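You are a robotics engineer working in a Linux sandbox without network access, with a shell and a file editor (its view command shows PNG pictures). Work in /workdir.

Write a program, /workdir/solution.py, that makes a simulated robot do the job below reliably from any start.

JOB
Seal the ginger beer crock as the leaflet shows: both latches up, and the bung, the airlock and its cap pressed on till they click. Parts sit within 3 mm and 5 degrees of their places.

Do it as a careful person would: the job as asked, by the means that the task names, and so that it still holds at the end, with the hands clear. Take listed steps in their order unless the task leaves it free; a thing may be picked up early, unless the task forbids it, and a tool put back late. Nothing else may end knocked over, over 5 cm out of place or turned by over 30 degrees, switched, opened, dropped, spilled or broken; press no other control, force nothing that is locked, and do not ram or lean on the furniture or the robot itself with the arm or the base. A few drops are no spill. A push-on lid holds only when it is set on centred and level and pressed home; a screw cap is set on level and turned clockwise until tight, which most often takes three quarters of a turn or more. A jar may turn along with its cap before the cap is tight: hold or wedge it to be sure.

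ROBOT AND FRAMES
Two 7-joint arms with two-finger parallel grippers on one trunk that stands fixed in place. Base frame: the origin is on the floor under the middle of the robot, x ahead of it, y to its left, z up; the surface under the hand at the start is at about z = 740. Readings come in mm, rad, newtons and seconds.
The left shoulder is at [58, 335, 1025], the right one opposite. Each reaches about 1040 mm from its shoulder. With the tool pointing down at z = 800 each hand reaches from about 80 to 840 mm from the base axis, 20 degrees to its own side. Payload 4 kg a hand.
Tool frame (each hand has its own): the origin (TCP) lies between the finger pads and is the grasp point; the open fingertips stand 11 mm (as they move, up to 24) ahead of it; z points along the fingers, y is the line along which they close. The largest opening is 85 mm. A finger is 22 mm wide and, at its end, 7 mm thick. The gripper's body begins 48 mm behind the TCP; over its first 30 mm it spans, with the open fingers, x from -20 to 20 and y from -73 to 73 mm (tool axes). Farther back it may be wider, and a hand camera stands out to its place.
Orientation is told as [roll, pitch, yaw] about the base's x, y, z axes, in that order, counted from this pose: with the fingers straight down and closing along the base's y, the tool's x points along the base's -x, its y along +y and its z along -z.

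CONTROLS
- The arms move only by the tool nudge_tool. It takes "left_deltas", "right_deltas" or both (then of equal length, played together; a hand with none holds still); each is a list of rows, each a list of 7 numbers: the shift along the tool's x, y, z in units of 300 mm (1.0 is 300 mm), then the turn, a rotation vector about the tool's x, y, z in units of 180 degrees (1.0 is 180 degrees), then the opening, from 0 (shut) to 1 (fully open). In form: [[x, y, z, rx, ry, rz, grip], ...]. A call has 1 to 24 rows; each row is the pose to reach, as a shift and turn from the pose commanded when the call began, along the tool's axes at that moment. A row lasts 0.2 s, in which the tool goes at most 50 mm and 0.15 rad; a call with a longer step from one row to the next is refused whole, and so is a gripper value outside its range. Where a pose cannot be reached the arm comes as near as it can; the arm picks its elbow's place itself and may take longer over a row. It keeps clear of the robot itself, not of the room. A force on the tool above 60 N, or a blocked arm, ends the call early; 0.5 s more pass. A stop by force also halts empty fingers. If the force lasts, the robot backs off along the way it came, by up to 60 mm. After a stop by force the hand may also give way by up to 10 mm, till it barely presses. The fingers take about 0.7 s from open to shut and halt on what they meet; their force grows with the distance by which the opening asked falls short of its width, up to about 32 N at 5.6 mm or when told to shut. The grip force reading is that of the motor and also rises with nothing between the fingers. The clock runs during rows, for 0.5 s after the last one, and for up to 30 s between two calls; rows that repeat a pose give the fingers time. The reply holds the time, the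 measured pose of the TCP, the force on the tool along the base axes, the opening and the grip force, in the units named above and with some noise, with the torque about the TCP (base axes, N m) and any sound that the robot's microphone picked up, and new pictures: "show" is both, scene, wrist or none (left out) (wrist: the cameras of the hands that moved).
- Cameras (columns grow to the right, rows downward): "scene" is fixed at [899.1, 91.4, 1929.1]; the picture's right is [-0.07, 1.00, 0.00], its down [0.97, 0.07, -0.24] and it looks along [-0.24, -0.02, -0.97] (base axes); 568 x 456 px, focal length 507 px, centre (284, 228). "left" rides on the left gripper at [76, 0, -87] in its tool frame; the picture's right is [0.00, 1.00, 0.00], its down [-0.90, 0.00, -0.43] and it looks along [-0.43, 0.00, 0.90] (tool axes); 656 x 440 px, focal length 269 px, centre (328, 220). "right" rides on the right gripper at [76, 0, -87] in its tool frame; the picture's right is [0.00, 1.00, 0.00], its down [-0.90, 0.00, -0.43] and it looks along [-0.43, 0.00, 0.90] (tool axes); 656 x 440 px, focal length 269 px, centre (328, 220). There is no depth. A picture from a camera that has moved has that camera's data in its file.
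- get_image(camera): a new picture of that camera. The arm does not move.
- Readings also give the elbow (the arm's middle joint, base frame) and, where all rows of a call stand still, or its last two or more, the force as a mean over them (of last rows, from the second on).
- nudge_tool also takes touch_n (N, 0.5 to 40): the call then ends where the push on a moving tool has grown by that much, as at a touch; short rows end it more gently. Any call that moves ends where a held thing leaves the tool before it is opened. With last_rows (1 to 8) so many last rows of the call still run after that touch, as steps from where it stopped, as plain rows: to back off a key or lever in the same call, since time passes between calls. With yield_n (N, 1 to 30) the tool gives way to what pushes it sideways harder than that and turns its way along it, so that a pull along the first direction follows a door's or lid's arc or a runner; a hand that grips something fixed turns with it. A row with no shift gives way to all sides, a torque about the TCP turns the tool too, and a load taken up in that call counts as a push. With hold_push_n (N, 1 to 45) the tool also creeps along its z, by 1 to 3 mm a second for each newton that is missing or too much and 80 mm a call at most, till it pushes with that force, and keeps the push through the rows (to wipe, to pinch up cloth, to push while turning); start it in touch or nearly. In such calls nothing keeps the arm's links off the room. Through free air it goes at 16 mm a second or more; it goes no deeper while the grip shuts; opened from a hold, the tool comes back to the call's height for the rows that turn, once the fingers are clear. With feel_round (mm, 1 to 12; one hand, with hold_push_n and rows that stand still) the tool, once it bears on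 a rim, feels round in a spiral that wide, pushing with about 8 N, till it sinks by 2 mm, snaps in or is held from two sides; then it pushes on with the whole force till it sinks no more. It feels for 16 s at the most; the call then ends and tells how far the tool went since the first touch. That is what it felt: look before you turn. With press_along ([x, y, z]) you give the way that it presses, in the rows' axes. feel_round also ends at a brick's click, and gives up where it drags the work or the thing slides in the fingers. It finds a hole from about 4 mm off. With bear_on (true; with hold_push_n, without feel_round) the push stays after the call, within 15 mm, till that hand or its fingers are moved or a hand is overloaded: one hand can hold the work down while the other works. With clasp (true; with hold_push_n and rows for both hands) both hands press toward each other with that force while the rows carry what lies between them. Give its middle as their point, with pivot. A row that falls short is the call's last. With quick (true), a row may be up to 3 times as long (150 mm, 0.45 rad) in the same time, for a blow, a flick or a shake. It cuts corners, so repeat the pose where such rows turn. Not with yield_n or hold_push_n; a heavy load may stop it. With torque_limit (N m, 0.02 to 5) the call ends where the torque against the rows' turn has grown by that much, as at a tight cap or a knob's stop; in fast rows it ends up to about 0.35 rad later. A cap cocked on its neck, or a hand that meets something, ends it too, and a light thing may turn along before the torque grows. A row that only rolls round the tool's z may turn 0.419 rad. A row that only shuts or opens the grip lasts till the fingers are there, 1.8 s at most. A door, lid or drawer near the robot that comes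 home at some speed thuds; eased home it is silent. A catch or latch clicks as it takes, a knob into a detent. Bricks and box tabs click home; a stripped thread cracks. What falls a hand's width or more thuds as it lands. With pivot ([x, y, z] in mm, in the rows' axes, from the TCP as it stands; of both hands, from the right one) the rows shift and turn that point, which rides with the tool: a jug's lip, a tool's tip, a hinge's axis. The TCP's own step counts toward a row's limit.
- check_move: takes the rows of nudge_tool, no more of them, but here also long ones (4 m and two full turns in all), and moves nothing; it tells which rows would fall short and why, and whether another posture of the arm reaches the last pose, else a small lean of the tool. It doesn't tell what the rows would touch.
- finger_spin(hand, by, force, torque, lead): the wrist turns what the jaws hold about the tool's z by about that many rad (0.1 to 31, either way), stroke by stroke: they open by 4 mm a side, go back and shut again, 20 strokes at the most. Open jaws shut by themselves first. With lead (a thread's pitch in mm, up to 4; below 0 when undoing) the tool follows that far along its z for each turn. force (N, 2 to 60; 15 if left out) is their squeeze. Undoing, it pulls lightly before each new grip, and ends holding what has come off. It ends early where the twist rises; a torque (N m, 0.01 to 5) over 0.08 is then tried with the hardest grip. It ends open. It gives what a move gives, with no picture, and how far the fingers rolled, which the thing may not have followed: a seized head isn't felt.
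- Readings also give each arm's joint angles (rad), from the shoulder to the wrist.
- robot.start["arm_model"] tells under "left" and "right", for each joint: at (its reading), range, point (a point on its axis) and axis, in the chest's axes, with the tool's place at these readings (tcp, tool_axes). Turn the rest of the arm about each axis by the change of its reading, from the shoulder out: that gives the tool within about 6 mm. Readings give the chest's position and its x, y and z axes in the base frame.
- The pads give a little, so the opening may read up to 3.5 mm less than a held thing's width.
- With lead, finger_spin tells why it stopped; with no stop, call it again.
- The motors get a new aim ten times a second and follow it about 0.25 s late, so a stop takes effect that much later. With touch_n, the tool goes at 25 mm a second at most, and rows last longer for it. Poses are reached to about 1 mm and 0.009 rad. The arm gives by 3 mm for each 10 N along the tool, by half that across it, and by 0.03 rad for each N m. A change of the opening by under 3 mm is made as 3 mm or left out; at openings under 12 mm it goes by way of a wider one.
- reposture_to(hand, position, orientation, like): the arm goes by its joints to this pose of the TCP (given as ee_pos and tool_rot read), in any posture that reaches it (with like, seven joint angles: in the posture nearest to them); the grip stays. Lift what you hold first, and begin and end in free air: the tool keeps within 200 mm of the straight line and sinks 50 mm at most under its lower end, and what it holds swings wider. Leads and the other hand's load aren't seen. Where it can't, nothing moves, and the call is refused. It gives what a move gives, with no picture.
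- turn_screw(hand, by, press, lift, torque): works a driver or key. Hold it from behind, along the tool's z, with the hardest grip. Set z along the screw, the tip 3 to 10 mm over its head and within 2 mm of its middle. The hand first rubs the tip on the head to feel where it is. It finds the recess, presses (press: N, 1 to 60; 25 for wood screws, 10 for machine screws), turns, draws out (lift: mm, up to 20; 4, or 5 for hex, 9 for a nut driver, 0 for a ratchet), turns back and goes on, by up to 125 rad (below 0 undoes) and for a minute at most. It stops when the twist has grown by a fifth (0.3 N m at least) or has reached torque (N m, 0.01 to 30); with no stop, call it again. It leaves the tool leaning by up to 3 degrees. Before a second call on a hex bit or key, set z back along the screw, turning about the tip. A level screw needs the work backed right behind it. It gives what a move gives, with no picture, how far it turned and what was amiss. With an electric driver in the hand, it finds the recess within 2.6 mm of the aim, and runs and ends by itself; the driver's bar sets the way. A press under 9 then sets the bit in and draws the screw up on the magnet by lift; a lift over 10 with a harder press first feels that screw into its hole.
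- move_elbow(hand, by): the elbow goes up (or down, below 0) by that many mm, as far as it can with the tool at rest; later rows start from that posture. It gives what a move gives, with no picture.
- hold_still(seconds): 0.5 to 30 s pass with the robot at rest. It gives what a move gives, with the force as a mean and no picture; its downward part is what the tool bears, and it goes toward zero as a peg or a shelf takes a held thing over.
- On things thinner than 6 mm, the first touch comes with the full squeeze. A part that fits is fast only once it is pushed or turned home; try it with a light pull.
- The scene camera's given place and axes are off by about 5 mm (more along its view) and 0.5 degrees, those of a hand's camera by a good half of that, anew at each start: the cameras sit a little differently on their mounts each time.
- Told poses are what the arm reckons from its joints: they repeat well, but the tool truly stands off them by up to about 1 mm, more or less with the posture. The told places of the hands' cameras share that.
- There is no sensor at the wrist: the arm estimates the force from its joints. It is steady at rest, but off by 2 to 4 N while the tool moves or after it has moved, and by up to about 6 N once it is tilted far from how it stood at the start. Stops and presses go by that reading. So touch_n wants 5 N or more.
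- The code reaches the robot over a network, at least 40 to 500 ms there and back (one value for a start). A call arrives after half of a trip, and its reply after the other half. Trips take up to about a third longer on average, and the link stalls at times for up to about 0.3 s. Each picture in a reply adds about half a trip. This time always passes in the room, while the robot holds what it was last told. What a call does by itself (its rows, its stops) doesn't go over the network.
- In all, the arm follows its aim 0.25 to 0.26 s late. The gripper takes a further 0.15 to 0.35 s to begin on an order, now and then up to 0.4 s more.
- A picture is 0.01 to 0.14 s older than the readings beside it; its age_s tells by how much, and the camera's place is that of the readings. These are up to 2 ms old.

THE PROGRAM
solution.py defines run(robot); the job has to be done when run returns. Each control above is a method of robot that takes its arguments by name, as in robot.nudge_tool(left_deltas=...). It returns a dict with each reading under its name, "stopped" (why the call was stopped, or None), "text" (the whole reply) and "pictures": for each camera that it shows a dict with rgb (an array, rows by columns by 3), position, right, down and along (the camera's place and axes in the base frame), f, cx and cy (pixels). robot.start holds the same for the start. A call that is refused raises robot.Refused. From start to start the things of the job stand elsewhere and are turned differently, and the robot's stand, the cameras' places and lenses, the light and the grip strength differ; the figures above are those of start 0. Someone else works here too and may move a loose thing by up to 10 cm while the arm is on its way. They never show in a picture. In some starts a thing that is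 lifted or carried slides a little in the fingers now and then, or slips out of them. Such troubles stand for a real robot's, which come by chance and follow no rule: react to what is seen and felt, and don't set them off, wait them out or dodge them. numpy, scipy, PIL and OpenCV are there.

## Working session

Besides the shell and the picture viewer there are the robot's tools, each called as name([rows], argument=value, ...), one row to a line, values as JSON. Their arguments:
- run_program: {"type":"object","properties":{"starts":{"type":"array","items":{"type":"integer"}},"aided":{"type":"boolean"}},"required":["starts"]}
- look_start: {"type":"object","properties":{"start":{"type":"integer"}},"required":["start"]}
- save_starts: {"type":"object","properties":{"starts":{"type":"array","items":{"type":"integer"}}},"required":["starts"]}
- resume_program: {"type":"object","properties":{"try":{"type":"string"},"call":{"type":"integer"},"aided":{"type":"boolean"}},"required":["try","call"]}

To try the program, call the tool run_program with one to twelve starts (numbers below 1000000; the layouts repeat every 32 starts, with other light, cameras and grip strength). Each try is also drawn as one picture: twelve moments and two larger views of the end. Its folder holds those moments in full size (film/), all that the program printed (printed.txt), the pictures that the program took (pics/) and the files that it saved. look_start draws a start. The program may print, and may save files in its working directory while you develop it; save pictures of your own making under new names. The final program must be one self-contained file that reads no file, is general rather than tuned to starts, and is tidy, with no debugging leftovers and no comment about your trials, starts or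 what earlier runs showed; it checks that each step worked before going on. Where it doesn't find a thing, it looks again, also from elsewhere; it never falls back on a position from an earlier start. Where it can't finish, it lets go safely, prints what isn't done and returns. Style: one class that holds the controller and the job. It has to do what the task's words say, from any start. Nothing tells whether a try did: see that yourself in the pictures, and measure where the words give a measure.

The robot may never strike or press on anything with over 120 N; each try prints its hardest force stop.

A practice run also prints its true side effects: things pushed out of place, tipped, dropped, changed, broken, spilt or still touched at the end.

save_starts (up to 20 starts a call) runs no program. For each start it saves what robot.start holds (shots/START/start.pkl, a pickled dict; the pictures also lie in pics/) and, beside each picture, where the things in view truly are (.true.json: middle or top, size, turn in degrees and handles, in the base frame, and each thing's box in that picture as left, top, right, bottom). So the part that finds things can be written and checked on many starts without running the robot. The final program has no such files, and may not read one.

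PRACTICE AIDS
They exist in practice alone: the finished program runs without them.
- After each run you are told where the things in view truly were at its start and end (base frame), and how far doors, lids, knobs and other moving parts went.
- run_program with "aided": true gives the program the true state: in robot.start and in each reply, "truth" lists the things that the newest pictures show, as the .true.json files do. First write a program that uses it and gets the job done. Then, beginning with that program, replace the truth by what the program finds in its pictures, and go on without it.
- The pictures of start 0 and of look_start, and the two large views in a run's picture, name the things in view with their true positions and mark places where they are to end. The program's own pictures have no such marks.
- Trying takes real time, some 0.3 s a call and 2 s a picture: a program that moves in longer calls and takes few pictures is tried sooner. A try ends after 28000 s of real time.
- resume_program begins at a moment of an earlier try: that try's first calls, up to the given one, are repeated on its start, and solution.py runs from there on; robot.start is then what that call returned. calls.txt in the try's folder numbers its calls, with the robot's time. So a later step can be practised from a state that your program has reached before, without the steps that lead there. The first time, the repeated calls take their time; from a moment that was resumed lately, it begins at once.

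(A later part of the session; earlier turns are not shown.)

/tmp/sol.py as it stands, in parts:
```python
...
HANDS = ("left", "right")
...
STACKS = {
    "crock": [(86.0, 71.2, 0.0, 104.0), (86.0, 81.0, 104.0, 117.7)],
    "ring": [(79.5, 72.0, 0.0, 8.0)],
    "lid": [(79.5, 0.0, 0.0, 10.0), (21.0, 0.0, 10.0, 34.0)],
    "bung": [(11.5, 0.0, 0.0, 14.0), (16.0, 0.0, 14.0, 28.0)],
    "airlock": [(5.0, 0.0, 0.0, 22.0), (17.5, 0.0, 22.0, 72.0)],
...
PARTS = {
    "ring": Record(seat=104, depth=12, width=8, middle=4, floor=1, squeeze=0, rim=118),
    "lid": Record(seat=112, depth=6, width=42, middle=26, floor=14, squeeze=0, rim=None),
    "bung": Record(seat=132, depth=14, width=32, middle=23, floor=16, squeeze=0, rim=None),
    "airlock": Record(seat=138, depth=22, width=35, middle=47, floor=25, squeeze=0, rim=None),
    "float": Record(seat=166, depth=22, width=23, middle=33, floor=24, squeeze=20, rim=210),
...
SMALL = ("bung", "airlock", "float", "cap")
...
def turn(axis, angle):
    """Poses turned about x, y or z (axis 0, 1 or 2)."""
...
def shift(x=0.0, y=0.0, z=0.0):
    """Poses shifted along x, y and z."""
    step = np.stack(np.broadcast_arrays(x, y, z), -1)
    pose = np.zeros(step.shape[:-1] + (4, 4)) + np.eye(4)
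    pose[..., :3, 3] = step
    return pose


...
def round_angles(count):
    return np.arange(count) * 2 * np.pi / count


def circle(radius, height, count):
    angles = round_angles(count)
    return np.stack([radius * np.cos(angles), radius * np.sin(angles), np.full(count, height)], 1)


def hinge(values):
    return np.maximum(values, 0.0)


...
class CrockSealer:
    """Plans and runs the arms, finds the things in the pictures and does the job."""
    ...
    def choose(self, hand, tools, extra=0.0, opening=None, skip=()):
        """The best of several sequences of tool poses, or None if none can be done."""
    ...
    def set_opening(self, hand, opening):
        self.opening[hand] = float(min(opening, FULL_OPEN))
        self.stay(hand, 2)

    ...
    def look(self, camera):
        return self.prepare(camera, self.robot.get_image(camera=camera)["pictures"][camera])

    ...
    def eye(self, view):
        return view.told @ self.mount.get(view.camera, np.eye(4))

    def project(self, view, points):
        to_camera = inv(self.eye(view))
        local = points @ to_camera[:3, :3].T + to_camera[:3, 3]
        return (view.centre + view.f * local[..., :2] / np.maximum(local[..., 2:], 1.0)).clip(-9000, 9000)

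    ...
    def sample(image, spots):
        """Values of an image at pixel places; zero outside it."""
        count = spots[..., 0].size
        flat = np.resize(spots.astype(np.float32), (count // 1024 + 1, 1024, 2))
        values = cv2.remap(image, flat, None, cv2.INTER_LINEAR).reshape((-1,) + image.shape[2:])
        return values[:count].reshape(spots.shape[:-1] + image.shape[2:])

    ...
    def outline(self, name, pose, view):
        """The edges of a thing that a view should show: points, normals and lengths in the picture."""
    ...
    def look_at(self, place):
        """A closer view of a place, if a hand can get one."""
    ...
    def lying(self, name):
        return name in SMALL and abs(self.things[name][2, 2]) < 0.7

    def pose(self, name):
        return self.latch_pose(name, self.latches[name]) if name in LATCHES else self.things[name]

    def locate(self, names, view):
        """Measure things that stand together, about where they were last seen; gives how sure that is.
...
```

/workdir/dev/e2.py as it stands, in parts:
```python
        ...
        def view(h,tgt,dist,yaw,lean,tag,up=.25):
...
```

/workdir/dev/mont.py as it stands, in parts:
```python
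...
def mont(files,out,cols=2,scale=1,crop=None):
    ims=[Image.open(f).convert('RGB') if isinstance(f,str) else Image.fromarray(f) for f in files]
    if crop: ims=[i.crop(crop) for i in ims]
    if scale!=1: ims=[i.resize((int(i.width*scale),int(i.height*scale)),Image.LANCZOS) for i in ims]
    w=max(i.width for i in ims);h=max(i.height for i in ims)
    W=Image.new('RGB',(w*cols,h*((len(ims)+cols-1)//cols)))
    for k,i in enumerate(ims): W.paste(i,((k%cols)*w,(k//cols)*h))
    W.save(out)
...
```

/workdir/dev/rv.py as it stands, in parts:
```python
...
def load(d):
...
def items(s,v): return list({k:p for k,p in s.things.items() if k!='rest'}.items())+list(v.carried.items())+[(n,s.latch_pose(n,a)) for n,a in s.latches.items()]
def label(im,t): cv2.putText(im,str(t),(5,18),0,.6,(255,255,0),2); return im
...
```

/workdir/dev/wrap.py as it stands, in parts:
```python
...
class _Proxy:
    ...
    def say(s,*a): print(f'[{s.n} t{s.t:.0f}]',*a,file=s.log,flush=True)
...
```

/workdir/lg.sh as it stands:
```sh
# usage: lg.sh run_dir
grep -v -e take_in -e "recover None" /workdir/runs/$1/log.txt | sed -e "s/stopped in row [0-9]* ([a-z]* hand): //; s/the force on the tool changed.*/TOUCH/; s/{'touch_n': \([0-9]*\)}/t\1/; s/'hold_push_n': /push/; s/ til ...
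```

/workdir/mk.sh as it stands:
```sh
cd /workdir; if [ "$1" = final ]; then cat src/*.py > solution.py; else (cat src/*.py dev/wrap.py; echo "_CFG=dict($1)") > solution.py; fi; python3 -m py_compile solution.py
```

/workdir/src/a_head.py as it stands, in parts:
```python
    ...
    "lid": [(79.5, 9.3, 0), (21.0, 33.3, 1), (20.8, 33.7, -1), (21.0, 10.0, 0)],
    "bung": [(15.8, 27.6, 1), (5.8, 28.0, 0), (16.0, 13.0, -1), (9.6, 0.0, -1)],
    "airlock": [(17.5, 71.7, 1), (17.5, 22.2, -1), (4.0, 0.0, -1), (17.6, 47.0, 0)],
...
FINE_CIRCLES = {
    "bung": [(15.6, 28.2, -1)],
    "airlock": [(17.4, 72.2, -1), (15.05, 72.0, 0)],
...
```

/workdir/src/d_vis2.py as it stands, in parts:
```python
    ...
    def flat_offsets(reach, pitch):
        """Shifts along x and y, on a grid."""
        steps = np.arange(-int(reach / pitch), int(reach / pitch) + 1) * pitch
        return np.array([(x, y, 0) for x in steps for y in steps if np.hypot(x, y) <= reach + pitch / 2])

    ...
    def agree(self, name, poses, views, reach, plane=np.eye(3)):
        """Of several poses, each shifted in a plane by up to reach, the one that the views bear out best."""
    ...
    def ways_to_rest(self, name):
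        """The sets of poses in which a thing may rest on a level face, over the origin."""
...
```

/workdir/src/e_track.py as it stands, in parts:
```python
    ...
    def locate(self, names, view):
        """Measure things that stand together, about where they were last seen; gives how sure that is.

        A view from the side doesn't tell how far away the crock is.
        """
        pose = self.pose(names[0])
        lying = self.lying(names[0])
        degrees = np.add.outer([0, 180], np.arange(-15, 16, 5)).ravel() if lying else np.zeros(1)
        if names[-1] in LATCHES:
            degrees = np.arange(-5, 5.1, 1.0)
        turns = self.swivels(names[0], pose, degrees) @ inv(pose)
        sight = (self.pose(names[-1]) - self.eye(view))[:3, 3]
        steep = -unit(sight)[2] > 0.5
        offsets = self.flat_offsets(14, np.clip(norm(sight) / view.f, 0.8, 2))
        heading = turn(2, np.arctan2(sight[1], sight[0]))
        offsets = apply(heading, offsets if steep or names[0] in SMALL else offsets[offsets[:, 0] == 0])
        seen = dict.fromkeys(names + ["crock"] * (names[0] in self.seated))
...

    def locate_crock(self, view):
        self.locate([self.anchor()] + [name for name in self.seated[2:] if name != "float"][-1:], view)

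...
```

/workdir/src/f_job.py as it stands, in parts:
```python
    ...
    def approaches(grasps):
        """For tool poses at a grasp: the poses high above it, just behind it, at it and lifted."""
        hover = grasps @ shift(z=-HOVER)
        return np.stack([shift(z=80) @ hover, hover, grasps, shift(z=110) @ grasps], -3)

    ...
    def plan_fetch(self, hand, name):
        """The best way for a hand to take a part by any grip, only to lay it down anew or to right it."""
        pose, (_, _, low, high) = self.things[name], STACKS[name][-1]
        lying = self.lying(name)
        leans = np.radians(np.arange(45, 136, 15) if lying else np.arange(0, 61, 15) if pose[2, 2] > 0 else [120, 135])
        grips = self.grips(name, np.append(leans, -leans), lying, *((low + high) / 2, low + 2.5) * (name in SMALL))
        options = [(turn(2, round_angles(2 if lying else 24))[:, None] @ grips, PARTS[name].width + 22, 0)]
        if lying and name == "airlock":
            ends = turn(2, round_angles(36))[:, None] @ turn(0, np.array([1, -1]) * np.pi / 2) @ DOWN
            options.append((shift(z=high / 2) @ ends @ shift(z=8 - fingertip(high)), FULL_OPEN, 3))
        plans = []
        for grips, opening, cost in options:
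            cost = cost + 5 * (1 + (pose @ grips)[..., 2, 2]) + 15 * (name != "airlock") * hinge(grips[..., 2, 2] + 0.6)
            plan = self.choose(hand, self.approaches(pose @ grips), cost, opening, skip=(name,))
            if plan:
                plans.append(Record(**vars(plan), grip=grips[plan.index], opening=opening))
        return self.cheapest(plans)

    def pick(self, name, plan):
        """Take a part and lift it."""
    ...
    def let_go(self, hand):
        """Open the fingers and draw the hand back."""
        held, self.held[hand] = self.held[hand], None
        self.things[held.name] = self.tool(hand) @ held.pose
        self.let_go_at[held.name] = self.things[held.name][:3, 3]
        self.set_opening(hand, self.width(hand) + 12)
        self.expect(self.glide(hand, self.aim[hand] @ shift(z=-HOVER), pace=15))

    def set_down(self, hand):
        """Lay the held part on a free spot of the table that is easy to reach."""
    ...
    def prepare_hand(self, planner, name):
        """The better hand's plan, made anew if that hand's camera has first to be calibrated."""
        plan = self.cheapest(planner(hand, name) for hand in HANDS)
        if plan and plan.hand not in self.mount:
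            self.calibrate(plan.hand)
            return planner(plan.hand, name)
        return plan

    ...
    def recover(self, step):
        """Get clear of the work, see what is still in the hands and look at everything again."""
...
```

resume_program(try="runs/020_start11", call=112, aided=true)

```text
start 11: the program ran to its end; ended at 309 s after 48 calls; force stops 0; side effects: none; picture: runs/023_start11/film.png
truly, at the start (base frame, mm): stoneware crock middle [672.0, -64.0, 799.0], turned -80.0 degrees; sealing ring middle [751.0, -508.0, 756.0], turned -100.0 degrees; crock lid middle [624.0, 179.0, 757.0], turned -119.0 degrees; airlock float middle [824.0, -312.0, 787.0], turned -75.0 degrees; rubber bung middle [776.0, -325.0, 783.0], turned -75.0 degrees; airlock middle [648.0, -242.0, 757.0], turned -33.0 degrees; airlock cap middle [868.0, -301.0, 776.0], turned -75.0 degrees; left crock latch middle [651.0, 58.0, 821.0], turned to 100.0 degrees (shut 0.0, open 100.0); right crock latch middle [694.0, -187.0, 821.0], turned to 100.0 degrees (shut 0.0, open 100.0)
truly, at the end (base frame, mm): stoneware crock middle [674.0, -67.0, 799.0], turned -80.0 degrees; sealing ring middle [673.0, -66.0, 848.0], turned -70.0 degrees; crock lid middle [674.0, -68.0, 869.0], turned -134.0 degrees; airlock float middle [823.0, -311.0, 787.0], turned -75.0 degrees; rubber bung middle [776.0, -325.0, 783.0], turned -75.0 degrees; airlock middle [648.0, -242.0, 757.0], turned -33.0 degrees; airlock cap middle [438.0, -300.0, 761.0], turned 144.0 degrees; wooden parts block middle [848.0, -306.0, 754.0], turned -75.0 degrees; right crock latch middle [688.0, -154.0, 859.0], turned to -0.0 degrees (shut 0.0, open 100.0); wooden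 cross rest middle [750.0, -507.0, 746.0], turned -100.0 degrees; leaflet middle [939.0, -22.0, 873.0], turned -92.0 degrees; left crock latch middle [659.0, 21.0, 859.0], turned to -0.0 degrees (shut 0.0, open 100.0)
truly, parts that move: left crock latch turns from 0 (shut) to 100 (open) degrees: 100 at the start, -0 to 100 on the way, -0 at the end; right crock latch turns from 0 (shut) to 100 (open) degrees: 100 at the start, -0 to 100 on the way, -0 at the end
CRASH KeyError: 'float'
```

```bash
cd /workdir && sh lg.sh 023_start11
```

```text
[0 t0] pick cap right cost 4.7 lean 45 open 64
[4 t225] #0 locate cap 0.72 869.7 -300.3 769.0 err 1.7 0.7 0.5
[6 t227] #1 locate cap 0.77 869.3 -300.6 769.0 err 1.3 0.4 0.5
[8 t231]    r t12 [858.5, -302.8, 793.8] F [0, 1, 3] w 63.5  
[10 t233] #2 hold cap 0.81 d -0.5 -0.0 0.5 w 42.2 err 1.4 0.2 -1.2 true -6.1 -0.2 18.6
[13 t237] #3 hold cap 0.85 d -0.5 0.0 1.0 w 42.2 err 0.9 0.3 -2.6 tilt 0.1/0 true -5.3 0.0 18.9
[16 t246] #4 hold cap 0.85 d -0.9 0.0 0.1 w 42.2 err 3.0 2.5 0.8 tilt 92.2/90 true -4.0 0.9 19.6
[18 t252]    r t6 [429.6, -314.2, 770.5] F [0, 0, 2] w 42.2  TOUCH
[19 t254]    r {push2} [429.2, -314.5, 770.5] F [-2, 0, 4] w 42.2  
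[22 t257] #5 locate cap 0.88 444.1 -294.0 761.0 err 1.7 -0.0 0.0 tilt 90.0/90
[26 t265]    now cap [438.0, -300.0, 761.0] 90 7
[26 t265] pick cap left cost 2.9 lean 135 open 64
[31 t278] #8 locate cap 0.84 432.5 -307.2 761.0 err -1.1 -1.2 0.0 tilt 90.0/90
[31 t278] EXC2 the cap lies the other way round
[31 t278] pick float right cost 6.2 lean 45 open 45
[37 t294] #9 locate float 0.63 827.0 -311.4 769.0 err 3.0 0.6 0.5
[39 t296] #10 locate float 0.61 829.1 -310.5 769.0 err 5.1 1.5 0.5
[41 t300]    r t12 [821.0, -312.4, 795.5] F [0, 0, 0] w 44.8  
[43 t302] #11 hold float 0.74 d -0.5 -0.0 -1.0 w 22.8 err 4.7 0.7 0.6 true 3.0 0.5 8.0
[46 t306] #12 hold float 0.76 d 0.5 -0.0 -1.0 w 22.8 err 3.3 0.3 1.2 tilt 0.1/0 true 3.0 0.6 8.5
[46 t306] EXC no room to lay the float down
[47 t309]    r  [820.5, -312.9, 905.7] F [-1, 0, 2] w 85.1 ['heard: thud'] 
[48 t309] Traceback (most recent call last):
  File "solution.py", line 1715, in run
    try: exec(_CFG['do'],dict(globals(),s=s,p=p)) if 'do' in _CFG else s.run()
         ~~~~^^^^^^^^^^^^^^^^^^^^^^^^^^^^^^^^^^^^
  File "<string>", line 16, in <module>
  File "<string>", line 13, in force
KeyError: 'float'

[48 t309] END cpu 3.837370112
```

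```bash
cd /workdir && cat > /tmp/e1.py <<'EOF'
from dev.ed import *
rep('''        grips = self.grips(name, np.append(leans, -leans), lying, *((low + high) / 2, low + 2.5) * (name in SMALL))
''','''        heights = ((low + high) / 2, low + 2.5) if name in SMALL else ()
        grips = self.grips(name, np.append(leans, -leans), pose[2, 2] < 0.7 and name in SMALL, *heights)
''')
rep('''            cost = cost + 5 * (1 + (pose @ grips)[..., 2, 2]) + 15 * (name != "airlock") * hinge(grips[..., 2, 2] + 0.6)
''','''            cost = (cost + (pose @ grips)[..., 2, :3] @ [-1.5, 0, 5]
                    + 15 * (name != "airlock") * hinge(grips[..., 2, 2] + 0.6))
''')
EOF
PYTHONPATH=. python3 /tmp/e1.py; cat > dev/x.py <<'EOF'
s.upset=True
def force(s,name,lean,way):
    pose,(_,_,low,high)=s.things[name],STACKS[name][-1]; lying=s.lying(name)
    g=turn(2,round_angles(2 if lying else 24))[:,None]@s.grips(name,np.radians([lean,-lean]),True,(low+high)/2,low+2.5)
    def planner(hand,name):
        pl=s.choose(hand,s.approaches(s.things[name]@g),-2*(s.things[name]@g)[...,2,0],PARTS[name].width+22,skip=(name,))
        return pl and Record(**vars(pl),grip=g[pl.index],opening=PARTS[name].width+22)
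    def loc(names,view):
        ax=s.things[name][:3,2]; r=type(s).locate(s,names,view)
        if ax@s.things[name][:3,2]<0:
            s.say('FLIP'); s.things[name]=s.things[name]@shift(z=high)@turn(0,np.pi)
        return r
    s.locate=loc
    pl=s.prepare_hand(planner,name); s.pick(name,pl)
    w=CrockSealer.ways_to_rest(s,name); s.ways_to_rest=lambda n:[w[way]]
    try: s.set_down(pl.hand)
    except InterruptedError as e: s.say('EXC',e)
    del s.ways_to_rest,s.locate
    if s.held[pl.hand]: s.set_down(pl.hand)
    s.set_opening(pl.hand,85); s.look(pl.hand); s.look_at(s.things[name][:3,3]); t=p.T[name]; s.say('   now',name,t['centre'],t['tilt'],len(s.shots)-1)
for name in ('cap','float','bung'):
    try:
        force(s,name,45,1); force(s,name,135,2)
    except InterruptedError as e:
        s.say('EXC2',e)
        for h in HANDS:
            if s.held[h]: s.let_go(h)
s.recover('bung')
EOF
sh mk.sh "resume=('020_start11',37),step='bung',do=open('/workdir/dev/x.py').read()" && echo ok
```

```text
ok
```

resume_program(try="runs/020_start11", call=112, aided=true)

```text
start 11: the program ran to its end; ended at 525 s after 168 calls; force stops 0; side effects: none; picture: runs/024_start11/film.png
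truly, at the start (base frame, mm): stoneware crock middle [672.0, -64.0, 799.0], turned -80.0 degrees; sealing ring middle [751.0, -508.0, 756.0], turned -100.0 degrees; crock lid middle [624.0, 179.0, 757.0], turned -119.0 degrees; airlock float middle [824.0, -312.0, 787.0], turned -75.0 degrees; rubber bung middle [776.0, -325.0, 783.0], turned -75.0 degrees; airlock middle [648.0, -242.0, 757.0], turned -33.0 degrees; airlock cap middle [868.0, -301.0, 776.0], turned -75.0 degrees; left crock latch middle [651.0, 58.0, 821.0], turned to 100.0 degrees (shut 0.0, open 100.0); right crock latch middle [694.0, -187.0, 821.0], turned to 100.0 degrees (shut 0.0, open 100.0)
truly, at the end (base frame, mm): stoneware crock middle [674.0, -67.0, 799.0], turned -80.0 degrees; sealing ring middle [673.0, -66.0, 848.0], turned -70.0 degrees; crock lid middle [674.0, -68.0, 869.0], turned -134.0 degrees; airlock float middle [499.0, 119.0, 758.0], turned -180.0 degrees; rubber bung middle [444.0, -304.0, 754.0], turned -170.0 degrees; airlock middle [648.0, -242.0, 757.0], turned -33.0 degrees; airlock cap middle [501.0, 298.0, 747.0], turned -160.0 degrees; right crock latch middle [688.0, -154.0, 859.0], turned to -0.0 degrees (shut 0.0, open 100.0)
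truly, parts that move: left crock latch turns from 0 (shut) to 100 (open) degrees: 100 at the start, -0 to 100 on the way, -0 at the end; right crock latch turns from 0 (shut) to 100 (open) degrees: 100 at the start, -0 to 100 on the way, -0 at the end
```

```bash
cd /workdir && sh lg.sh 024_start11
```

```text
[0 t0] pick cap right cost 3.3 lean 45 open 64
[4 t225] #0 locate cap 0.75 869.9 -300.1 769.0 err 1.9 0.9 0.5
[6 t227] #1 locate cap 0.79 869.3 -300.3 769.0 err 1.3 0.7 0.5
[8 t231]    r t12 [859.1, -303.8, 793.6] F [2, 2, 3] w 63.5  
[10 t233] #2 hold cap 0.77 d -0.4 -0.0 -0.4 w 42.2 err 1.1 0.4 -0.5 tilt 2.0/0 true -5.8 0.0 19.0
[13 t236] #3 hold cap 0.81 d -1.0 -0.0 1.0 w 42.2 err 0.7 0.4 -1.6 tilt 2.1/0 true -5.9 0.2 19.5
[16 t246] #4 hold cap 0.83 d -2.0 0.0 2.0 w 42.2 err 3.4 3.0 0.1 tilt 90.0/88 true -5.1 1.0 20.2
[18 t251]    r t6 [430.0, -313.8, 771.5] F [0, 1, 3] w 42.2  TOUCH
[19 t253]    r {push2} [429.9, -313.8, 771.6] F [0, 1, 2] w 42.2  
[22 t257] #5 locate cap 0.86 440.8 -292.1 761.0 err 1.5 -0.2 0.0 tilt 90.0/90
[26 t265]    now cap [435.0, -298.0, 761.0] 90 7
[26 t265] pick cap left cost 1.5 lean 135 open 64
[31 t277] #8 locate cap 0.84 429.7 -305.4 761.0 err -1.1 -1.2 0.0 tilt 90.0/90
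[31 t277] FLIP
[33 t279] #9 locate cap 0.88 438.7 -293.8 761.0 err -0.6 -1.9 0.0 tilt 90.0/90
[35 t283]    l t12 [444.8, -285.3, 769.1] F [0, 0, 0] w 65.0  
[37 t285] #10 hold cap 0.74 d -0.0 0.0 -0.0 w 41.0 err -0.4 -1.0 0.0 tilt 90.0/90 true 5.2 0.2 19.2
[40 t289] #11 hold cap 0.76 d 0.0 -0.0 0.0 w 41.0 err -1.5 -1.5 -1.0 tilt 90.1/90 true 5.2 -0.4 17.7
[43 t296] #12 hold cap 0.74 d -0.4 -0.0 1.4 w 41.0 err -0.7 1.1 -0.7 tilt 171.8/180 true 6.6 -0.1 19.1
[45 t301]    l t6 [505.2, 290.9, 763.7] F [1, 0, 3] w 41.0  TOUCH
[46 t303]    l {push2} [505.2, 291.0, 763.7] F [1, 0, 2] w 41.0  
[49 t306] #13 locate cap 0.90 498.7 301.8 755.0 err -2.3 3.8 0.5 tilt 180.0/180
[53 t311]    now cap [501.0, 298.0, 747.0] 180 15
[53 t311] pick float right cost 2.3 lean 45 open 45
[58 t324] #16 locate float 0.80 826.3 -311.6 769.0 err 2.3 0.4 0.5
[60 t326] #17 locate float 0.81 825.8 -312.4 769.0 err 1.8 -0.4 0.5
[62 t330]    r t12 [809.9, -316.2, 803.3] F [0, 0, 1] w 44.8  
[64 t332] #18 hold float 0.90 d -0.5 -0.0 0.5 w 22.8 err 1.7 0.1 -0.2 true -1.3 -0.3 22.4
[67 t336] #19 hold float 0.89 d 0.5 -0.0 -0.0 w 22.8 err 1.8 -0.1 -0.2 true -0.9 -0.6 22.3
[70 t346] #20 hold float 0.71 d 0.8 -0.0 3.7 w 22.8 err 3.0 2.7 -1.0 tilt 83.9/90 true 1.6 0.7 22.6
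[72 t352]    r t6 [438.8, -301.4, 767.3] F [0, 0, 1] w 22.8  TOUCH
[73 t354]    r {push2} [438.7, -301.4, 767.2] F [0, 0, 3] w 22.8  
[76 t357] #21 locate float 0.68 459.7 -272.3 751.5 err 1.9 0.7 0.5 tilt 90.0/89
[80 t365]    now float [447.0, -288.0, 751.0] 89 23
[80 t365] pick float left cost 3.3 lean 135 open 45
[85 t378] #24 locate float 0.83 456.5 -274.4 751.5 err -1.3 -1.4 0.5 tilt 90.0/89
[87 t379] #25 locate float 0.77 456.8 -274.7 751.5 err -1.2 -1.6 0.5 tilt 90.0/89
[89 t383]    l t12 [455.6, -276.4, 765.9] F [1, 1, 0] w 45.2  
[91 t385] #26 hold float 0.82 d -0.0 -0.0 -0.0 w 22.8 err -1.2 -1.6 0.5 tilt 90.0/89 true -1.4 -0.1 22.1
[94 t389] #27 hold float 0.77 d 0.0 0.0 0.0 w 22.8 err -1.1 -1.0 -0.3 tilt 90.1/89 true -0.5 -0.3 21.9
[97 t395] #28 hold float 0.74 d -1.5 -0.0 0.0 w 22.8 err -0.2 2.9 1.3 tilt 179.8/179 true 1.9 -0.3 22.0
[99 t401]    l t6 [500.2, 103.3, 773.3] F [0, 0, 3] w 22.8  TOUCH
[100 t403]    l {push2} [500.3, 103.3, 773.3] F [0, 0, 2] w 22.8  
[103 t407] #29 locate float 0.56 498.5 121.9 777.0 err -0.5 2.9 0.5 tilt 180.0/180
[107 t413]    now float [499.0, 119.0, 758.0] 180 31
[107 t413] pick bung right cost 0.2 lean 45 open 54
[111 t423] #32 locate bung 0.79 777.5 -325.6 769.0 err 1.5 -0.6 0.0
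[113 t425] #33 locate bung 0.80 777.4 -325.8 769.0 err 1.4 -0.8 0.0
[115 t429]    r t12 [769.5, -318.5, 809.2] F [2, 1, 0] w 54.3  
[117 t430] #34 hold bung 0.73 d -0.5 0.0 0.0 w 23.9 err 1.0 -0.7 -0.4 tilt 0.0/1 true -12.8 0.2 26.6
[120 t434] #35 hold bung 0.77 d -0.8 0.0 -0.8 w 23.9 err 0.2 -0.5 0.2 tilt 2.2/1 true -13.1 -0.2 27.1
[123 t443] #36 hold bung 0.82 d 0.5 -0.0 0.5 w 23.9 err 2.1 0.7 1.1 tilt 90.1/88 true -10.1 1.3 27.3
[125 t449]    r t6 [429.2, -315.7, 767.7] F [-1, -1, 3] w 23.9  TOUCH
[126 t451]    r {push2} [429.1, -315.4, 769.2] F [0, 0, 2] w 23.9  
[129 t454] #37 locate bung 0.71 428.5 -316.7 756.0 err -7.3 -10.2 1.0 tilt 90.0/90
[129 t454] FLIP
[133 t462]    now bung [445.0, -296.0, 755.0] 90 39
[133 t462] pick bung right cost 3.5 lean 135 open 54
[137 t473] #40 locate bung 0.54 454.7 -285.6 756.0 err 0.6 -0.3 1.0 tilt 90.0/90
[139 t475] #41 locate bung 0.61 455.0 -284.7 756.0 err 1.0 0.6 1.0 tilt 90.0/90
[141 t478]    r t12 [453.9, -285.7, 766.8] F [2, 0, -3] w 54.0  
[143 t480] #42 hold bung 0.60 d -1.3 -0.0 2.8 w 24.7 err 0.2 -0.1 -1.4 tilt 88.0/90 true 0.9 0.2 18.3
[146 t484] #43 hold bung 0.63 d -2.0 -0.0 2.5 w 24.7 err -0.2 0.3 -4.1 tilt 88.0/90 true 0.8 -0.4 18.9
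[149 t492] #44 hold bung 0.58 d 0.0 0.0 1.0 w 24.7 err -3.5 4.2 -0.7 tilt 180.0/178 true 1.0 0.5 18.3
[151 t498]    r t6 [452.8, -312.4, 767.4] F [0, -1, 0] w 24.7  TOUCH
[152 t500]    r {push2} [452.8, -312.4, 767.3] F [-1, -1, 3] w 24.7  
[155 t503] #45 locate bung 0.77 442.9 -301.9 768.0 err -1.1 2.1 0.0 tilt 180.0/180
[159 t509]    now bung [444.0, -304.0, 754.0] 180 47
[168 t524] END cpu 19.717512524
```

```bash
cd /workdir && cat > dev/zc.py <<'EOF'
# zoomed crops round a true part: python3 -m dev.zc RUN name idx... [raw]
from dev.rv import *
if __name__=='__main__':
    I=[]; raw=True
    for a in sys.argv[1:]:
        if '_' in a: start,S=load(a); continue
        if a=='raw': raw=not raw; continue
        if a in m.STACKS: name=a; continue
        s,v=at(start,S,int(a)); c=np.array(S[int(a)]['T'][name]['centre']); u=s.project(v,c[None])[0]; r=int(v.f*38/np.linalg.norm(s.eye(v)[:3,3]-c))
        k=260/(2*r); M=np.float32([[k,0,130-k*u[0]],[0,k,130-k*u[1]]])
        im=cv2.warpAffine(np.asarray(S[int(a)]['pic']['rgb']),M,(260,260),flags=cv2.INTER_CUBIC)
        if not raw:
            for n,p in items(s,v):
                if n==name:
                    for q in s.project(v,s.outline(n,p,v).points): cv2.circle(im,tuple((M@[*q,1]).round().astype(int).tolist()),1,(0,255,0),-1)
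        I.append(label(im,a))
    mont(I,'m.png',6,1)
EOF
python3 -m dev.zc 024_start11 cap 1 5 7 8 9 13 14 15 float 17 21 23 24 25 29 30 31 bung 33 37 39 40 41 45 46 47
```

```text
(no output)
```

View /workdir/m.png

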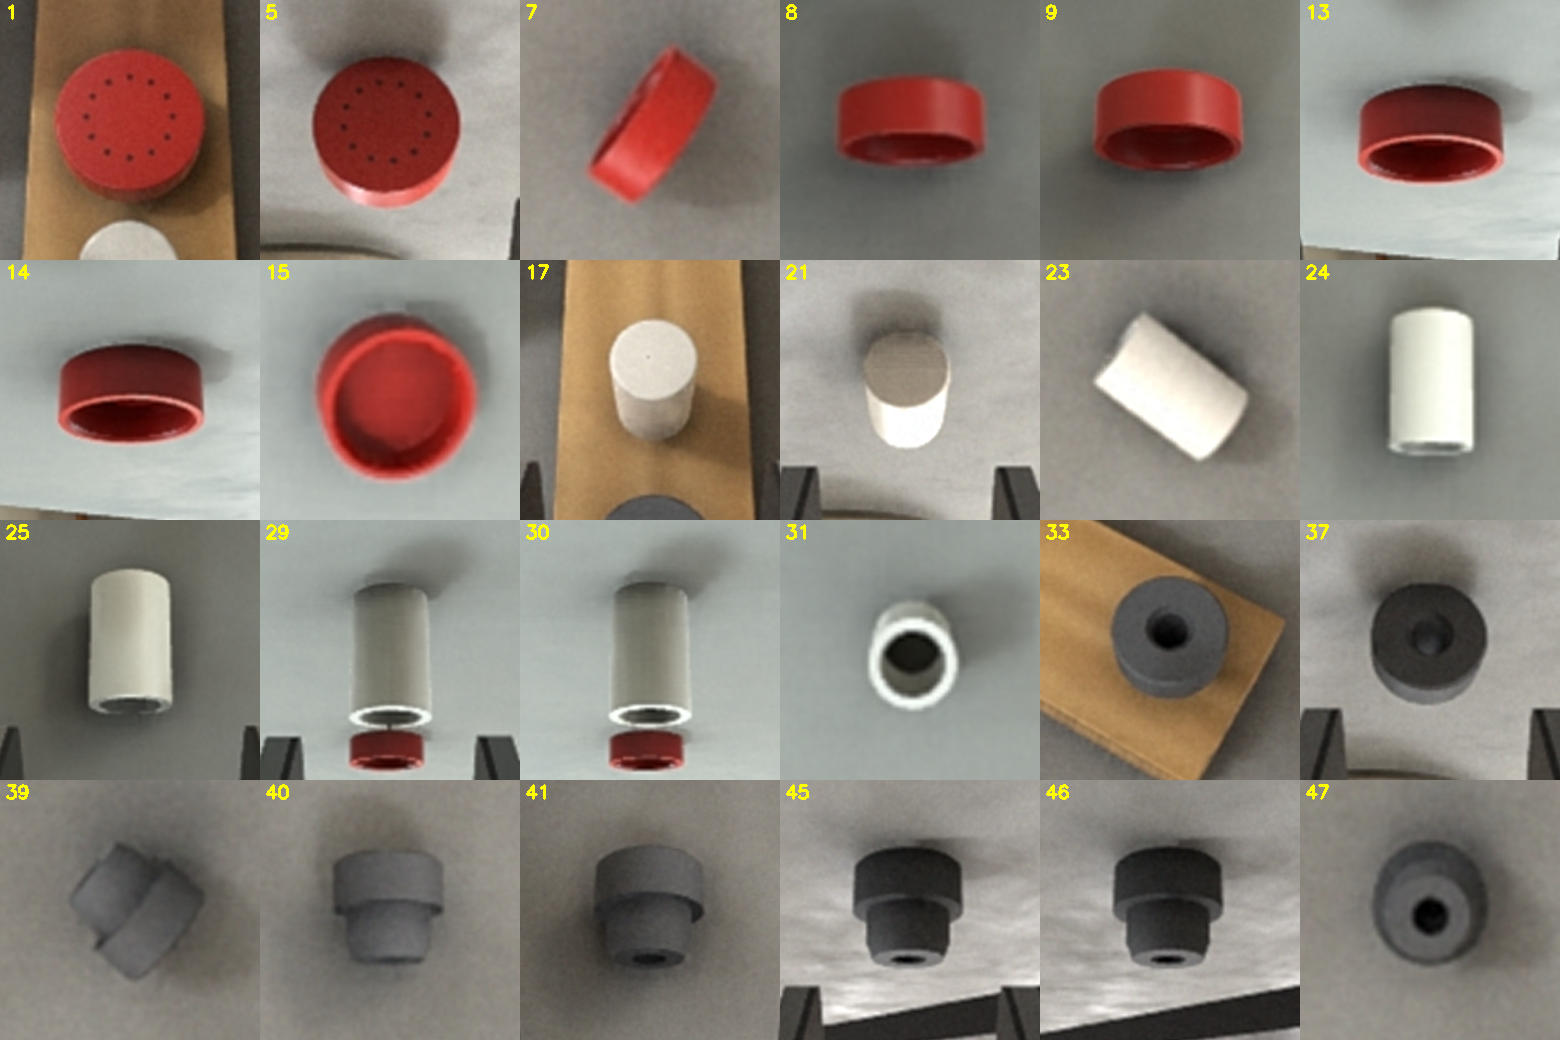

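```bash
cd /workdir && cat > /tmp/e1.py <<'EOF'
from dev.ed import *
rep('''(16.0, 13.0, -1), (9.6, 0.0, -1)],''','''(16.0, 13.0, -1), (9.6, 0.0, -1), (5.2, 0.0, 0)],''')
rep('''    "bung": [(15.6, 28.2, -1)],''','''    "bung": [(15.6, 28.2, -1), (9.6, -0.2, 1)],''')
rep('''        degrees = np.add.outer([0, 180], np.arange(-15, 16, 5)).ravel() if lying else np.zeros(1)
''','''        ends = [0, 180] if names[0] in ("bung", "airlock") else [0]
        degrees = np.add.outer(ends, np.arange(-15, 16, 5)).ravel() if lying else np.zeros(1)
''')
rep('''    def locate_crock(self, view):''','''    def check_way_up(self, name, view):
        """A small part may have come to stand on its head: the bung's outline tells, and the others' open ends."""
        pose, (radius, _, _, length) = self.things[name], STACKS[name][-1]
        other = pose @ shift(z=length) @ turn(1, np.pi)
        if name == "bung":
            self.things[name] = self.agree(name, [pose, other], [view], 8).pose
            return
        end = self.flat_offsets(0.8 * radius, 1.0) + np.maximum(pose, other)[:3, 3]
        dark, light = np.percentile(self.sample(view.colour, self.project(view, end))[:, 2], [10, 90])
        if (light - dark > 0.2) == (pose[2, 2] > 0):
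            self.things[name] = other

    def locate_crock(self, view):''')
EOF
PYTHONPATH=. python3 /tmp/e1.py; sh mk.sh; cat > t30.py <<'EOF'
from dev.rv import *
import re,sys
# spread of shade on upper end
def spread(s,v,name):
    pose,(radius,_,_,length)=s.things[name],m.STACKS[name][-1]
    other=pose@m.shift(z=length)@m.turn(1,np.pi)
    end=s.flat_offsets(.8*radius,1.)+np.maximum(pose,other)[:3,3]
    a,b=np.percentile(s.sample(v.colour,s.project(v,end))[:,2],[10,90]); return b-a
for d in sorted(glob.glob('runs/020_*'))+['runs/024_start11']:
    start,S=load(d[5:]); out=[]
    L=re.findall(r'#(\d+) locate (float|cap|bung) ',open(d+'/log.txt').read())
    if '024' in d: L=[(i,'cap') for i in (0,1,13,14,15)]+[(i,'float') for i in (16,17,29,30,31)]+[(i,'bung') for i in (32,33,37,38,39,40,41,45,46,47)]
    for i,name in L:
        s,v=at(start,S,int(i))
        try: r=s.locate([name],v)
        except InterruptedError: out.append(f'{name} X'); continue
        if name=='bung':
            p=s.things[name]; o=p@m.shift(z=28)@m.turn(1,np.pi)
            out.append(f'b{i} {s.agree(name,[p],[v],8).score:.2f}/{s.agree(name,[o],[v],8).score:.2f}'+(f' z{p[2,2]:.0f} r{r:.2f} e{np.linalg.norm(mid(name,p)-S[int(i)]["T"][name]["centre"]):.0f}' if '024' in d else ''))
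        else: out.append(f'{name[0]}{i} {spread(s,v,name):.2f}')
    print(d[5:],' | '.join(out[:24]))
EOF
OMP_NUM_THREADS=1 python3 t30.py
```

```text
020_start11 b37 0.76/0.58 | b38 0.79/0.44 | f51 0.04 | f52 0.08 | c59 0.30 | c60 0.59
020_start12 b54 0.77/0.59 | b55 0.79/0.47 | f74 0.05 | f75 0.05 | c82 0.08 | c83 0.08
020_start15 b37 0.75/0.49 | b38 0.80/0.41 | f60 0.04 | f61 0.03 | c68 0.09 | c69 0.12 | c79 0.09 | c83 0.11 | c84 0.09 | c94 0.10 | c98 0.10 | c99 0.10 | c109 0.10 | c113 0.11 | c114 0.10 | c124 0.09 | c128 0.10 | c129 0.10 | c139 0.10 | c143 0.10 | c144 0.10 | c154 0.10 | c158 0.11 | c159 0.09
020_start17 b37 0.77/0.47 | b38 0.81/0.36 | f57 0.04 | f58 0.05 | c65 0.13 | c66 0.21
020_start18 b37 0.76/0.59 | b38 0.77/0.42 | f51 0.05 | f52 0.06 | c59 0.09 | c60 0.11
020_start21 b37 0.71/0.43 | b38 0.73/0.36 | f57 0.05 | f58 0.05 | c65 0.10 | c66 0.13
020_start22 b31 0.80/0.50 | b32 0.84/0.40 | f57 0.04 | f58 0.04 | c65 0.12 | c66 0.14
020_start23 b50 0.72/0.50 | b51 0.74/0.37 | f64 0.04 | f65 0.04 | c72 0.08 | c73 0.12
020_start24 b31 0.77/0.50 | b32 0.80/0.44 | f45 0.05 | f46 0.04 | c53 0.13 | c54 0.15
020_start25 b37 0.70/0.48 | b38 0.75/0.36 | f56 0.05 | f57 0.05 | c64 0.12 | c65 0.23
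020_start26 
020_start27 b37 0.78/0.57 | b38 0.82/0.43 | f51 0.04 | f52 0.05 | c59 0.08 | c60 0.07
024_start11 c0 0.17 | c1 0.17 | c13 1.06 | c14 1.09 | c15 0.67 | f16 0.04 | f17 0.05 | f29 1.11 | f30 1.18 | f31 1.73 | b32 0.75/0.50 z1 r0.79 e2 | b33 0.76/0.43 z1 r0.80 e2 | b37 0.71/0.31 z0 r0.72 e2 | b38 0.70/0.33 z-0 r0.78 e2 | b39 0.44/0.37 z-0 r0.48 e2 | b40 0.56/0.41 z-0 r0.58 e1 | b41 0.65/0.35 z-0 r0.67 e2 | b45 0.79/0.37 z-1 r0.80 e2 | b46 0.79/0.38 z-1 r0.82 e2 | b47 0.77/0.71 z-1 r0.80 e1
```

```bash
cd /workdir && sed -i 's/a,b=np.percentile(s.sample(v.colour,s.project(v,end))\[:,2\],\[10,90\]); return b-a/a,b=np.percentile(s.sample(v.smooth,s.project(v,end))[:,0],[5,70]); return b\/a/' t30.py && sed -i "s/sorted(glob.glob('runs\/020_\*'))/sorted(glob.glob('runs\/020_*')+glob.glob('runs\/022_start54'))/" t30.py && OMP_NUM_THREADS=1 python3 t30.py | sed 's/b[0-9]* [^|]*| //g' | cut -c1-170
```

```text
020_start11 f51 1.03 | f52 1.05 | c59 1.11 | c60 1.22
020_start12 f74 1.05 | f75 1.05 | c82 1.11 | c83 1.18
020_start15 f60 1.03 | f61 1.03 | c68 1.12 | c69 1.19 | c79 1.18 | c83 1.12 | c84 1.17 | c94 1.17 | c98 1.12 | c99 1.16 | c109 1.16 | c113 1.12 | c114 1.17 | c124 1.17 | 
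020_start17 f57 1.03 | f58 1.04 | c65 1.17 | c66 1.25
020_start18 f51 1.04 | f52 1.04 | c59 1.10 | c60 1.16
020_start21 f57 1.03 | f58 1.03 | c65 1.11 | c66 1.17
020_start22 f57 1.04 | f58 1.03 | c65 1.15 | c66 1.20
020_start23 f64 1.03 | f65 1.03 | c72 1.11 | c73 1.16
020_start24 f45 1.04 | f46 1.04 | c53 1.11 | c54 1.15
020_start25 f56 1.03 | f57 1.04 | c64 1.13 | c65 1.23
020_start26 
020_start27 f51 1.03 | f52 1.04 | c59 1.08 | c60 1.12
022_start54 f88 1.03 | f89 1.04 | f97 1.07 | f98 1.08 | c105 1.12 | c106 1.16 | c114 1.12 | c115 1.17
024_start11 c0 1.10 | c1 1.14 | c13 1.69 | c14 1.68 | c15 1.80 | f16 1.03 | f17 1.04 | f29 2.29 | f30 2.42 | f31 3.65 | b47 0.77/0.71 z-1 r0.80 e1
```

```bash
cd /workdir && sed -i 's/\[5,70\]/[12,70]/' t30.py && OMP_NUM_THREADS=1 python3 t30.py | sed 's/b[0-9]* [^|]*| //g' | cut -c1-170 | grep -E "start(11|17|25)"; sh lg.sh 022_start31 | sed -n '/===== airlock/,$p' | head -30;  grep -E "take_in (bung|airlock)|lands" runs/022_start{28,53,31}/log.txt | cut -c6-130 | head -50
```

```text
020_start11 f51 1.03 | f52 1.04 | c59 1.07 | c60 1.19
020_start17 f57 1.03 | f58 1.04 | c65 1.09 | c66 1.15
020_start25 f56 1.03 | f57 1.03 | c64 1.07 | c65 1.17
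024_start11 c0 1.07 | c1 1.06 | c13 1.58 | c14 1.57 | c15 1.60 | f16 1.03 | f17 1.04 | f29 2.19 | f30 2.20 | f31 3.46 | b47 0.77/0.71 z-1 r0.80 e1
[252 t487] ===== airlock cpu 111
[252 t487] pick airlock left cost 20.3 lean 90 open 85.0
[258 t503] #87 locate airlock 0.74 747.1 -10.4 757.5 err -1.0 -0.4 0.5 tilt 90.0/90
[260 t505] #88 locate airlock 0.83 747.6 -10.7 757.5 err -0.5 -0.6 0.5 tilt 90.0/90
[262 t509]    l t12 [783.1, -2.7, 762.1] F [2, 2, -1] w 85.2  
[264 t511] #89 hold airlock 0.81 d -0.0 0.0 -0.0 w 71.5 err -0.6 0.4 0.5 tilt 90.0/90 true -0.5 -0.6 8.2
[267 t515] #90 hold airlock 0.67 d 0.0 0.0 -0.0 w 71.5 err -0.6 -0.4 -0.5 tilt 90.0/90 true -0.2 -0.7 7.0
[270 t525] #91 hold airlock 0.43 d 2.0 -0.0 0.0 w 71.2 err 2.2 1.7 1.8 tilt 89.9/87 true -0.7 -0.7 9.7
[272 t530]    l t6 [509.5, 294.9, 767.1] F [-1, 0, 2] w 71.2  TOUCH
[273 t532]    l {push2} [509.7, 294.9, 767.1] F [0, 0, 1] w 71.2  
[276 t535] #92 locate airlock 0.67 538.0 277.7 757.5 err -0.9 1.2 0.5 tilt 90.0/91
[276 t535] pick airlock left cost 7.2 lean 82 open 57
[280 t544] #93 locate airlock 0.63 537.2 277.4 757.5 err -1.7 0.8 0.5 tilt 90.0/91
[282 t546] #94 locate airlock 0.73 537.7 277.4 757.5 err -1.4 0.7 0.5 tilt 90.0/91
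[284 t549]    l t12 [498.3, 306.0, 768.2] F [0, 1, 1] w 57.2  
[286 t551] #95 hold airlock 0.70 d -0.0 0.0 -0.5 w 33.5 err -2.5 1.7 1.0 tilt 90.0/91 true -13.6 0.1 13.5
[289 t555] #96 hold airlock 0.72 d -0.0 0.0 0.5 w 33.5 err -2.1 1.0 0.2 tilt 90.0/91 true -13.0 0.5 13.1
[291 t562] DROP airlock 0.39 687 -21 966
[292 t563]    l  [694.8, -1.6, 1011.7] F [0, 3, -2] w 58.8 ['heard: thud, thud'] 
[294 t565]    lands [724.0, 30.0, 757.0] 90
[342 t693] END cpu 169.453254877
022_start28/log.txt:[9 t26] take_in bung 0.66 448 -298 769 err -0.7 -2.8 0.0 tilt 0.0/0
022_start28/log.txt:[9 t26] take_in airlock 0.46 811 -468 758 err -1.0 -1.8 0.5 tilt 90.0/90
022_start28/log.txt:[38 t82]    lands [629.0, -433.0, 764.0] 7
022_start28/log.txt:[49 t102] take_in bung 0.63 450 -298 769 err 0.8 -2.7 0.0 tilt 0.0/0
022_start28/log.txt:[49 t102] take_in airlock 0.52 812 -469 758 err 0.4 -2.9 0.5 tilt 90.0/90
022_start28/log.txt:[106 t195]    lands [608.0, 69.0, 757.0] 0
022_start28/log.txt:[118 t214] take_in bung 0.65 449 -296 769 err -0.2 -0.8 0.0 tilt 0.0/0
022_start28/log.txt:[118 t214] take_in airlock 0.45 812 -471 758 err 0.5 -4.9 0.5 tilt 90.0/90
022_start28/log.txt:[181 t331]    lands [630.0, -212.0, 754.0] 180
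022_start28/log.txt:[192 t350] take_in bung 0.26 663 -455 756 err 19.7 -238.4 2.0 tilt 90.0/180
022_start28/log.txt:[192 t350] take_in airlock 0.44 812 -471 758 err 0.9 -4.5 0.5 tilt 90.0/90
022_start28/log.txt:[194 t362] take_in bung 0.25 661 -467 756 err 18.0 -249.9 2.0 tilt 90.0/180
022_start28/log.txt:[197 t370] take_in bung 0.31 616 -223 756 err -1.8 -3.8 2.0 tilt 90.0/180
022_start28/log.txt:[200 t379] take_in bung 0.37 633 -214 740 err 3.0 -2.4 0.0 tilt 0.0/180
022_start28/log.txt:[202 t386] take_in bung 0.32 616 -222 756 err -1.8 -2.7 2.0 tilt 90.0/180
022_start28/log.txt:[205 t396] take_in bung 0.32 616 -222 756 err -1.8 -2.7 2.0 tilt 90.0/180
022_start28/log.txt:[207 t405] take_in bung 0.25 660 -466 756 err 17.4 -249.5 2.0 tilt 90.0/180
022_start28/log.txt:[210 t417] take_in bung 0.29 619 -207 756 err 1.1 -2.3 2.0 tilt 90.0/180
022_start28/log.txt:[213 t429] take_in bung 0.29 619 -207 756 err 1.1 -2.3 2.0 tilt 90.0/180
022_start28/log.txt:[221 t449] take_in bung 0.26 632 -213 740 err 2.0 -1.2 0.0 tilt 0.0/180
022_start28/log.txt:[221 t449] take_in airlock 0.45 812 -471 758 err 0.8 -4.3 0.5 tilt 90.0/90
022_start28/log.txt:[223 t460] take_in bung 0.28 659 -454 756 err 15.5 -239.4 2.0 tilt 90.0/180
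022_start28/log.txt:[225 t465] take_in bung 0.44 633 -214 740 err 2.9 -2.2 0.0 tilt 0.0/180
022_start28/log.txt:[239 t493] take_in bung 0.26 615 -222 756 err -1.6 -5.9 2.0 tilt 90.0/180
022_start28/log.txt:[239 t493] take_in airlock 0.45 812 -471 758 err 0.9 -4.4 0.5 tilt 90.0/90
022_start28/log.txt:[241 t504] take_in bung 0.28 659 -455 756 err 15.7 -240.2 2.0 tilt 90.0/180
022_start28/log.txt:[243 t510] take_in bung 0.60 631 -213 740 err 0.8 -0.8 0.0 tilt 0.0/180
022_start28/log.txt:[257 t536] take_in bung 0.26 614 -213 756 err -1.9 1.7 2.0 tilt 90.0/180
022_start28/log.txt:[257 t536] take_in airlock 0.44 812 -471 758 err 0.9 -4.4 0.5 tilt 90.0/90
022_start28/log.txt:[259 t548] take_in bung 0.27 659 -456 756 err 15.1 -240.8 2.0 tilt 90.0/180
022_start28/log.txt:[261 t552] take_in bung 0.61 630 -213 740 err -0.2 -1.0 0.0 tilt 0.0/180
022_start28/log.txt:[275 t578] take_in bung 0.36 630 -213 740 err -0.3 -1.2 0.0 tilt 0.0/180
022_start28/log.txt:[275 t578] take_in airlock 0.44 812 -471 758 err 0.9 -4.4 0.5 tilt 90.0/90
022_start28/log.txt:[277 t589] take_in bung 0.28 662 -449 756 err 18.7 -235.0 2.0 tilt 90.0/180
022_start28/log.txt:[279 t595] take_in bung 0.55 631 -213 740 err 1.3 -1.1 0.0 tilt 0.0/180
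022_start28/log.txt:[293 t621] take_in bung 0.42 630 -213 740 err -0.4 -1.2 0.0 tilt 0.0/180
022_start28/log.txt:[293 t621] take_in airlock 0.44 812 -471 758 err 0.9 -4.4 0.5 tilt 90.0/90
022_start28/log.txt:[295 t631] take_in bung 0.28 663 -448 756 err 19.5 -233.2 2.0 tilt 90.0/180
022_start28/log.txt:[297 t637] take_in bung 0.49 633 -213 740 err 2.8 -1.2 0.0 tilt 0.0/180
022_start53/log.txt:[9 t26] take_in bung 0.63 646 -181 769 err -0.0 -0.7 0.0 tilt 0.0/0
022_start53/log.txt:[9 t26] take_in airlock 0.28 725 236 758 err 0.2 -3.8 0.5 tilt 90.0/90
022_start53/log.txt:[38 t80]    lands [626.0, 1.0, 857.0] 16
022_start53/log.txt:[49 t101] take_in bung 0.65 646 -180 769 err -0.4 0.1 0.0 tilt 0.0/0
022_start53/log.txt:[49 t101] take_in airlock 0.30 724 237 758 err -0.5 -3.5 0.5 tilt 90.0/90
022_start53/log.txt:[104 t191]    lands [589.0, 228.0, 757.0] 0
022_start53/log.txt:[114 t208] take_in bung 0.62 646 -182 769 err 0.2 -1.9 0.0 tilt 0.0/0
022_start53/log.txt:[114 t208] take_in airlock 0.31 726 236 758 err 0.8 -3.8 0.5 tilt 90.0/90
022_start53/log.txt:[197 t385]    lands [723.0, -129.0, 754.0] 180
022_start53/log.txt:[208 t404] take_in bung 0.38 626 7 878 err -103.5 147.8 124.0 tilt 90.0/180
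022_start53/log.txt:[208 t404] take_in airlock 0.30 637 -191 786 err -81.5 -405.9 29.5 tilt 90.0/90
```

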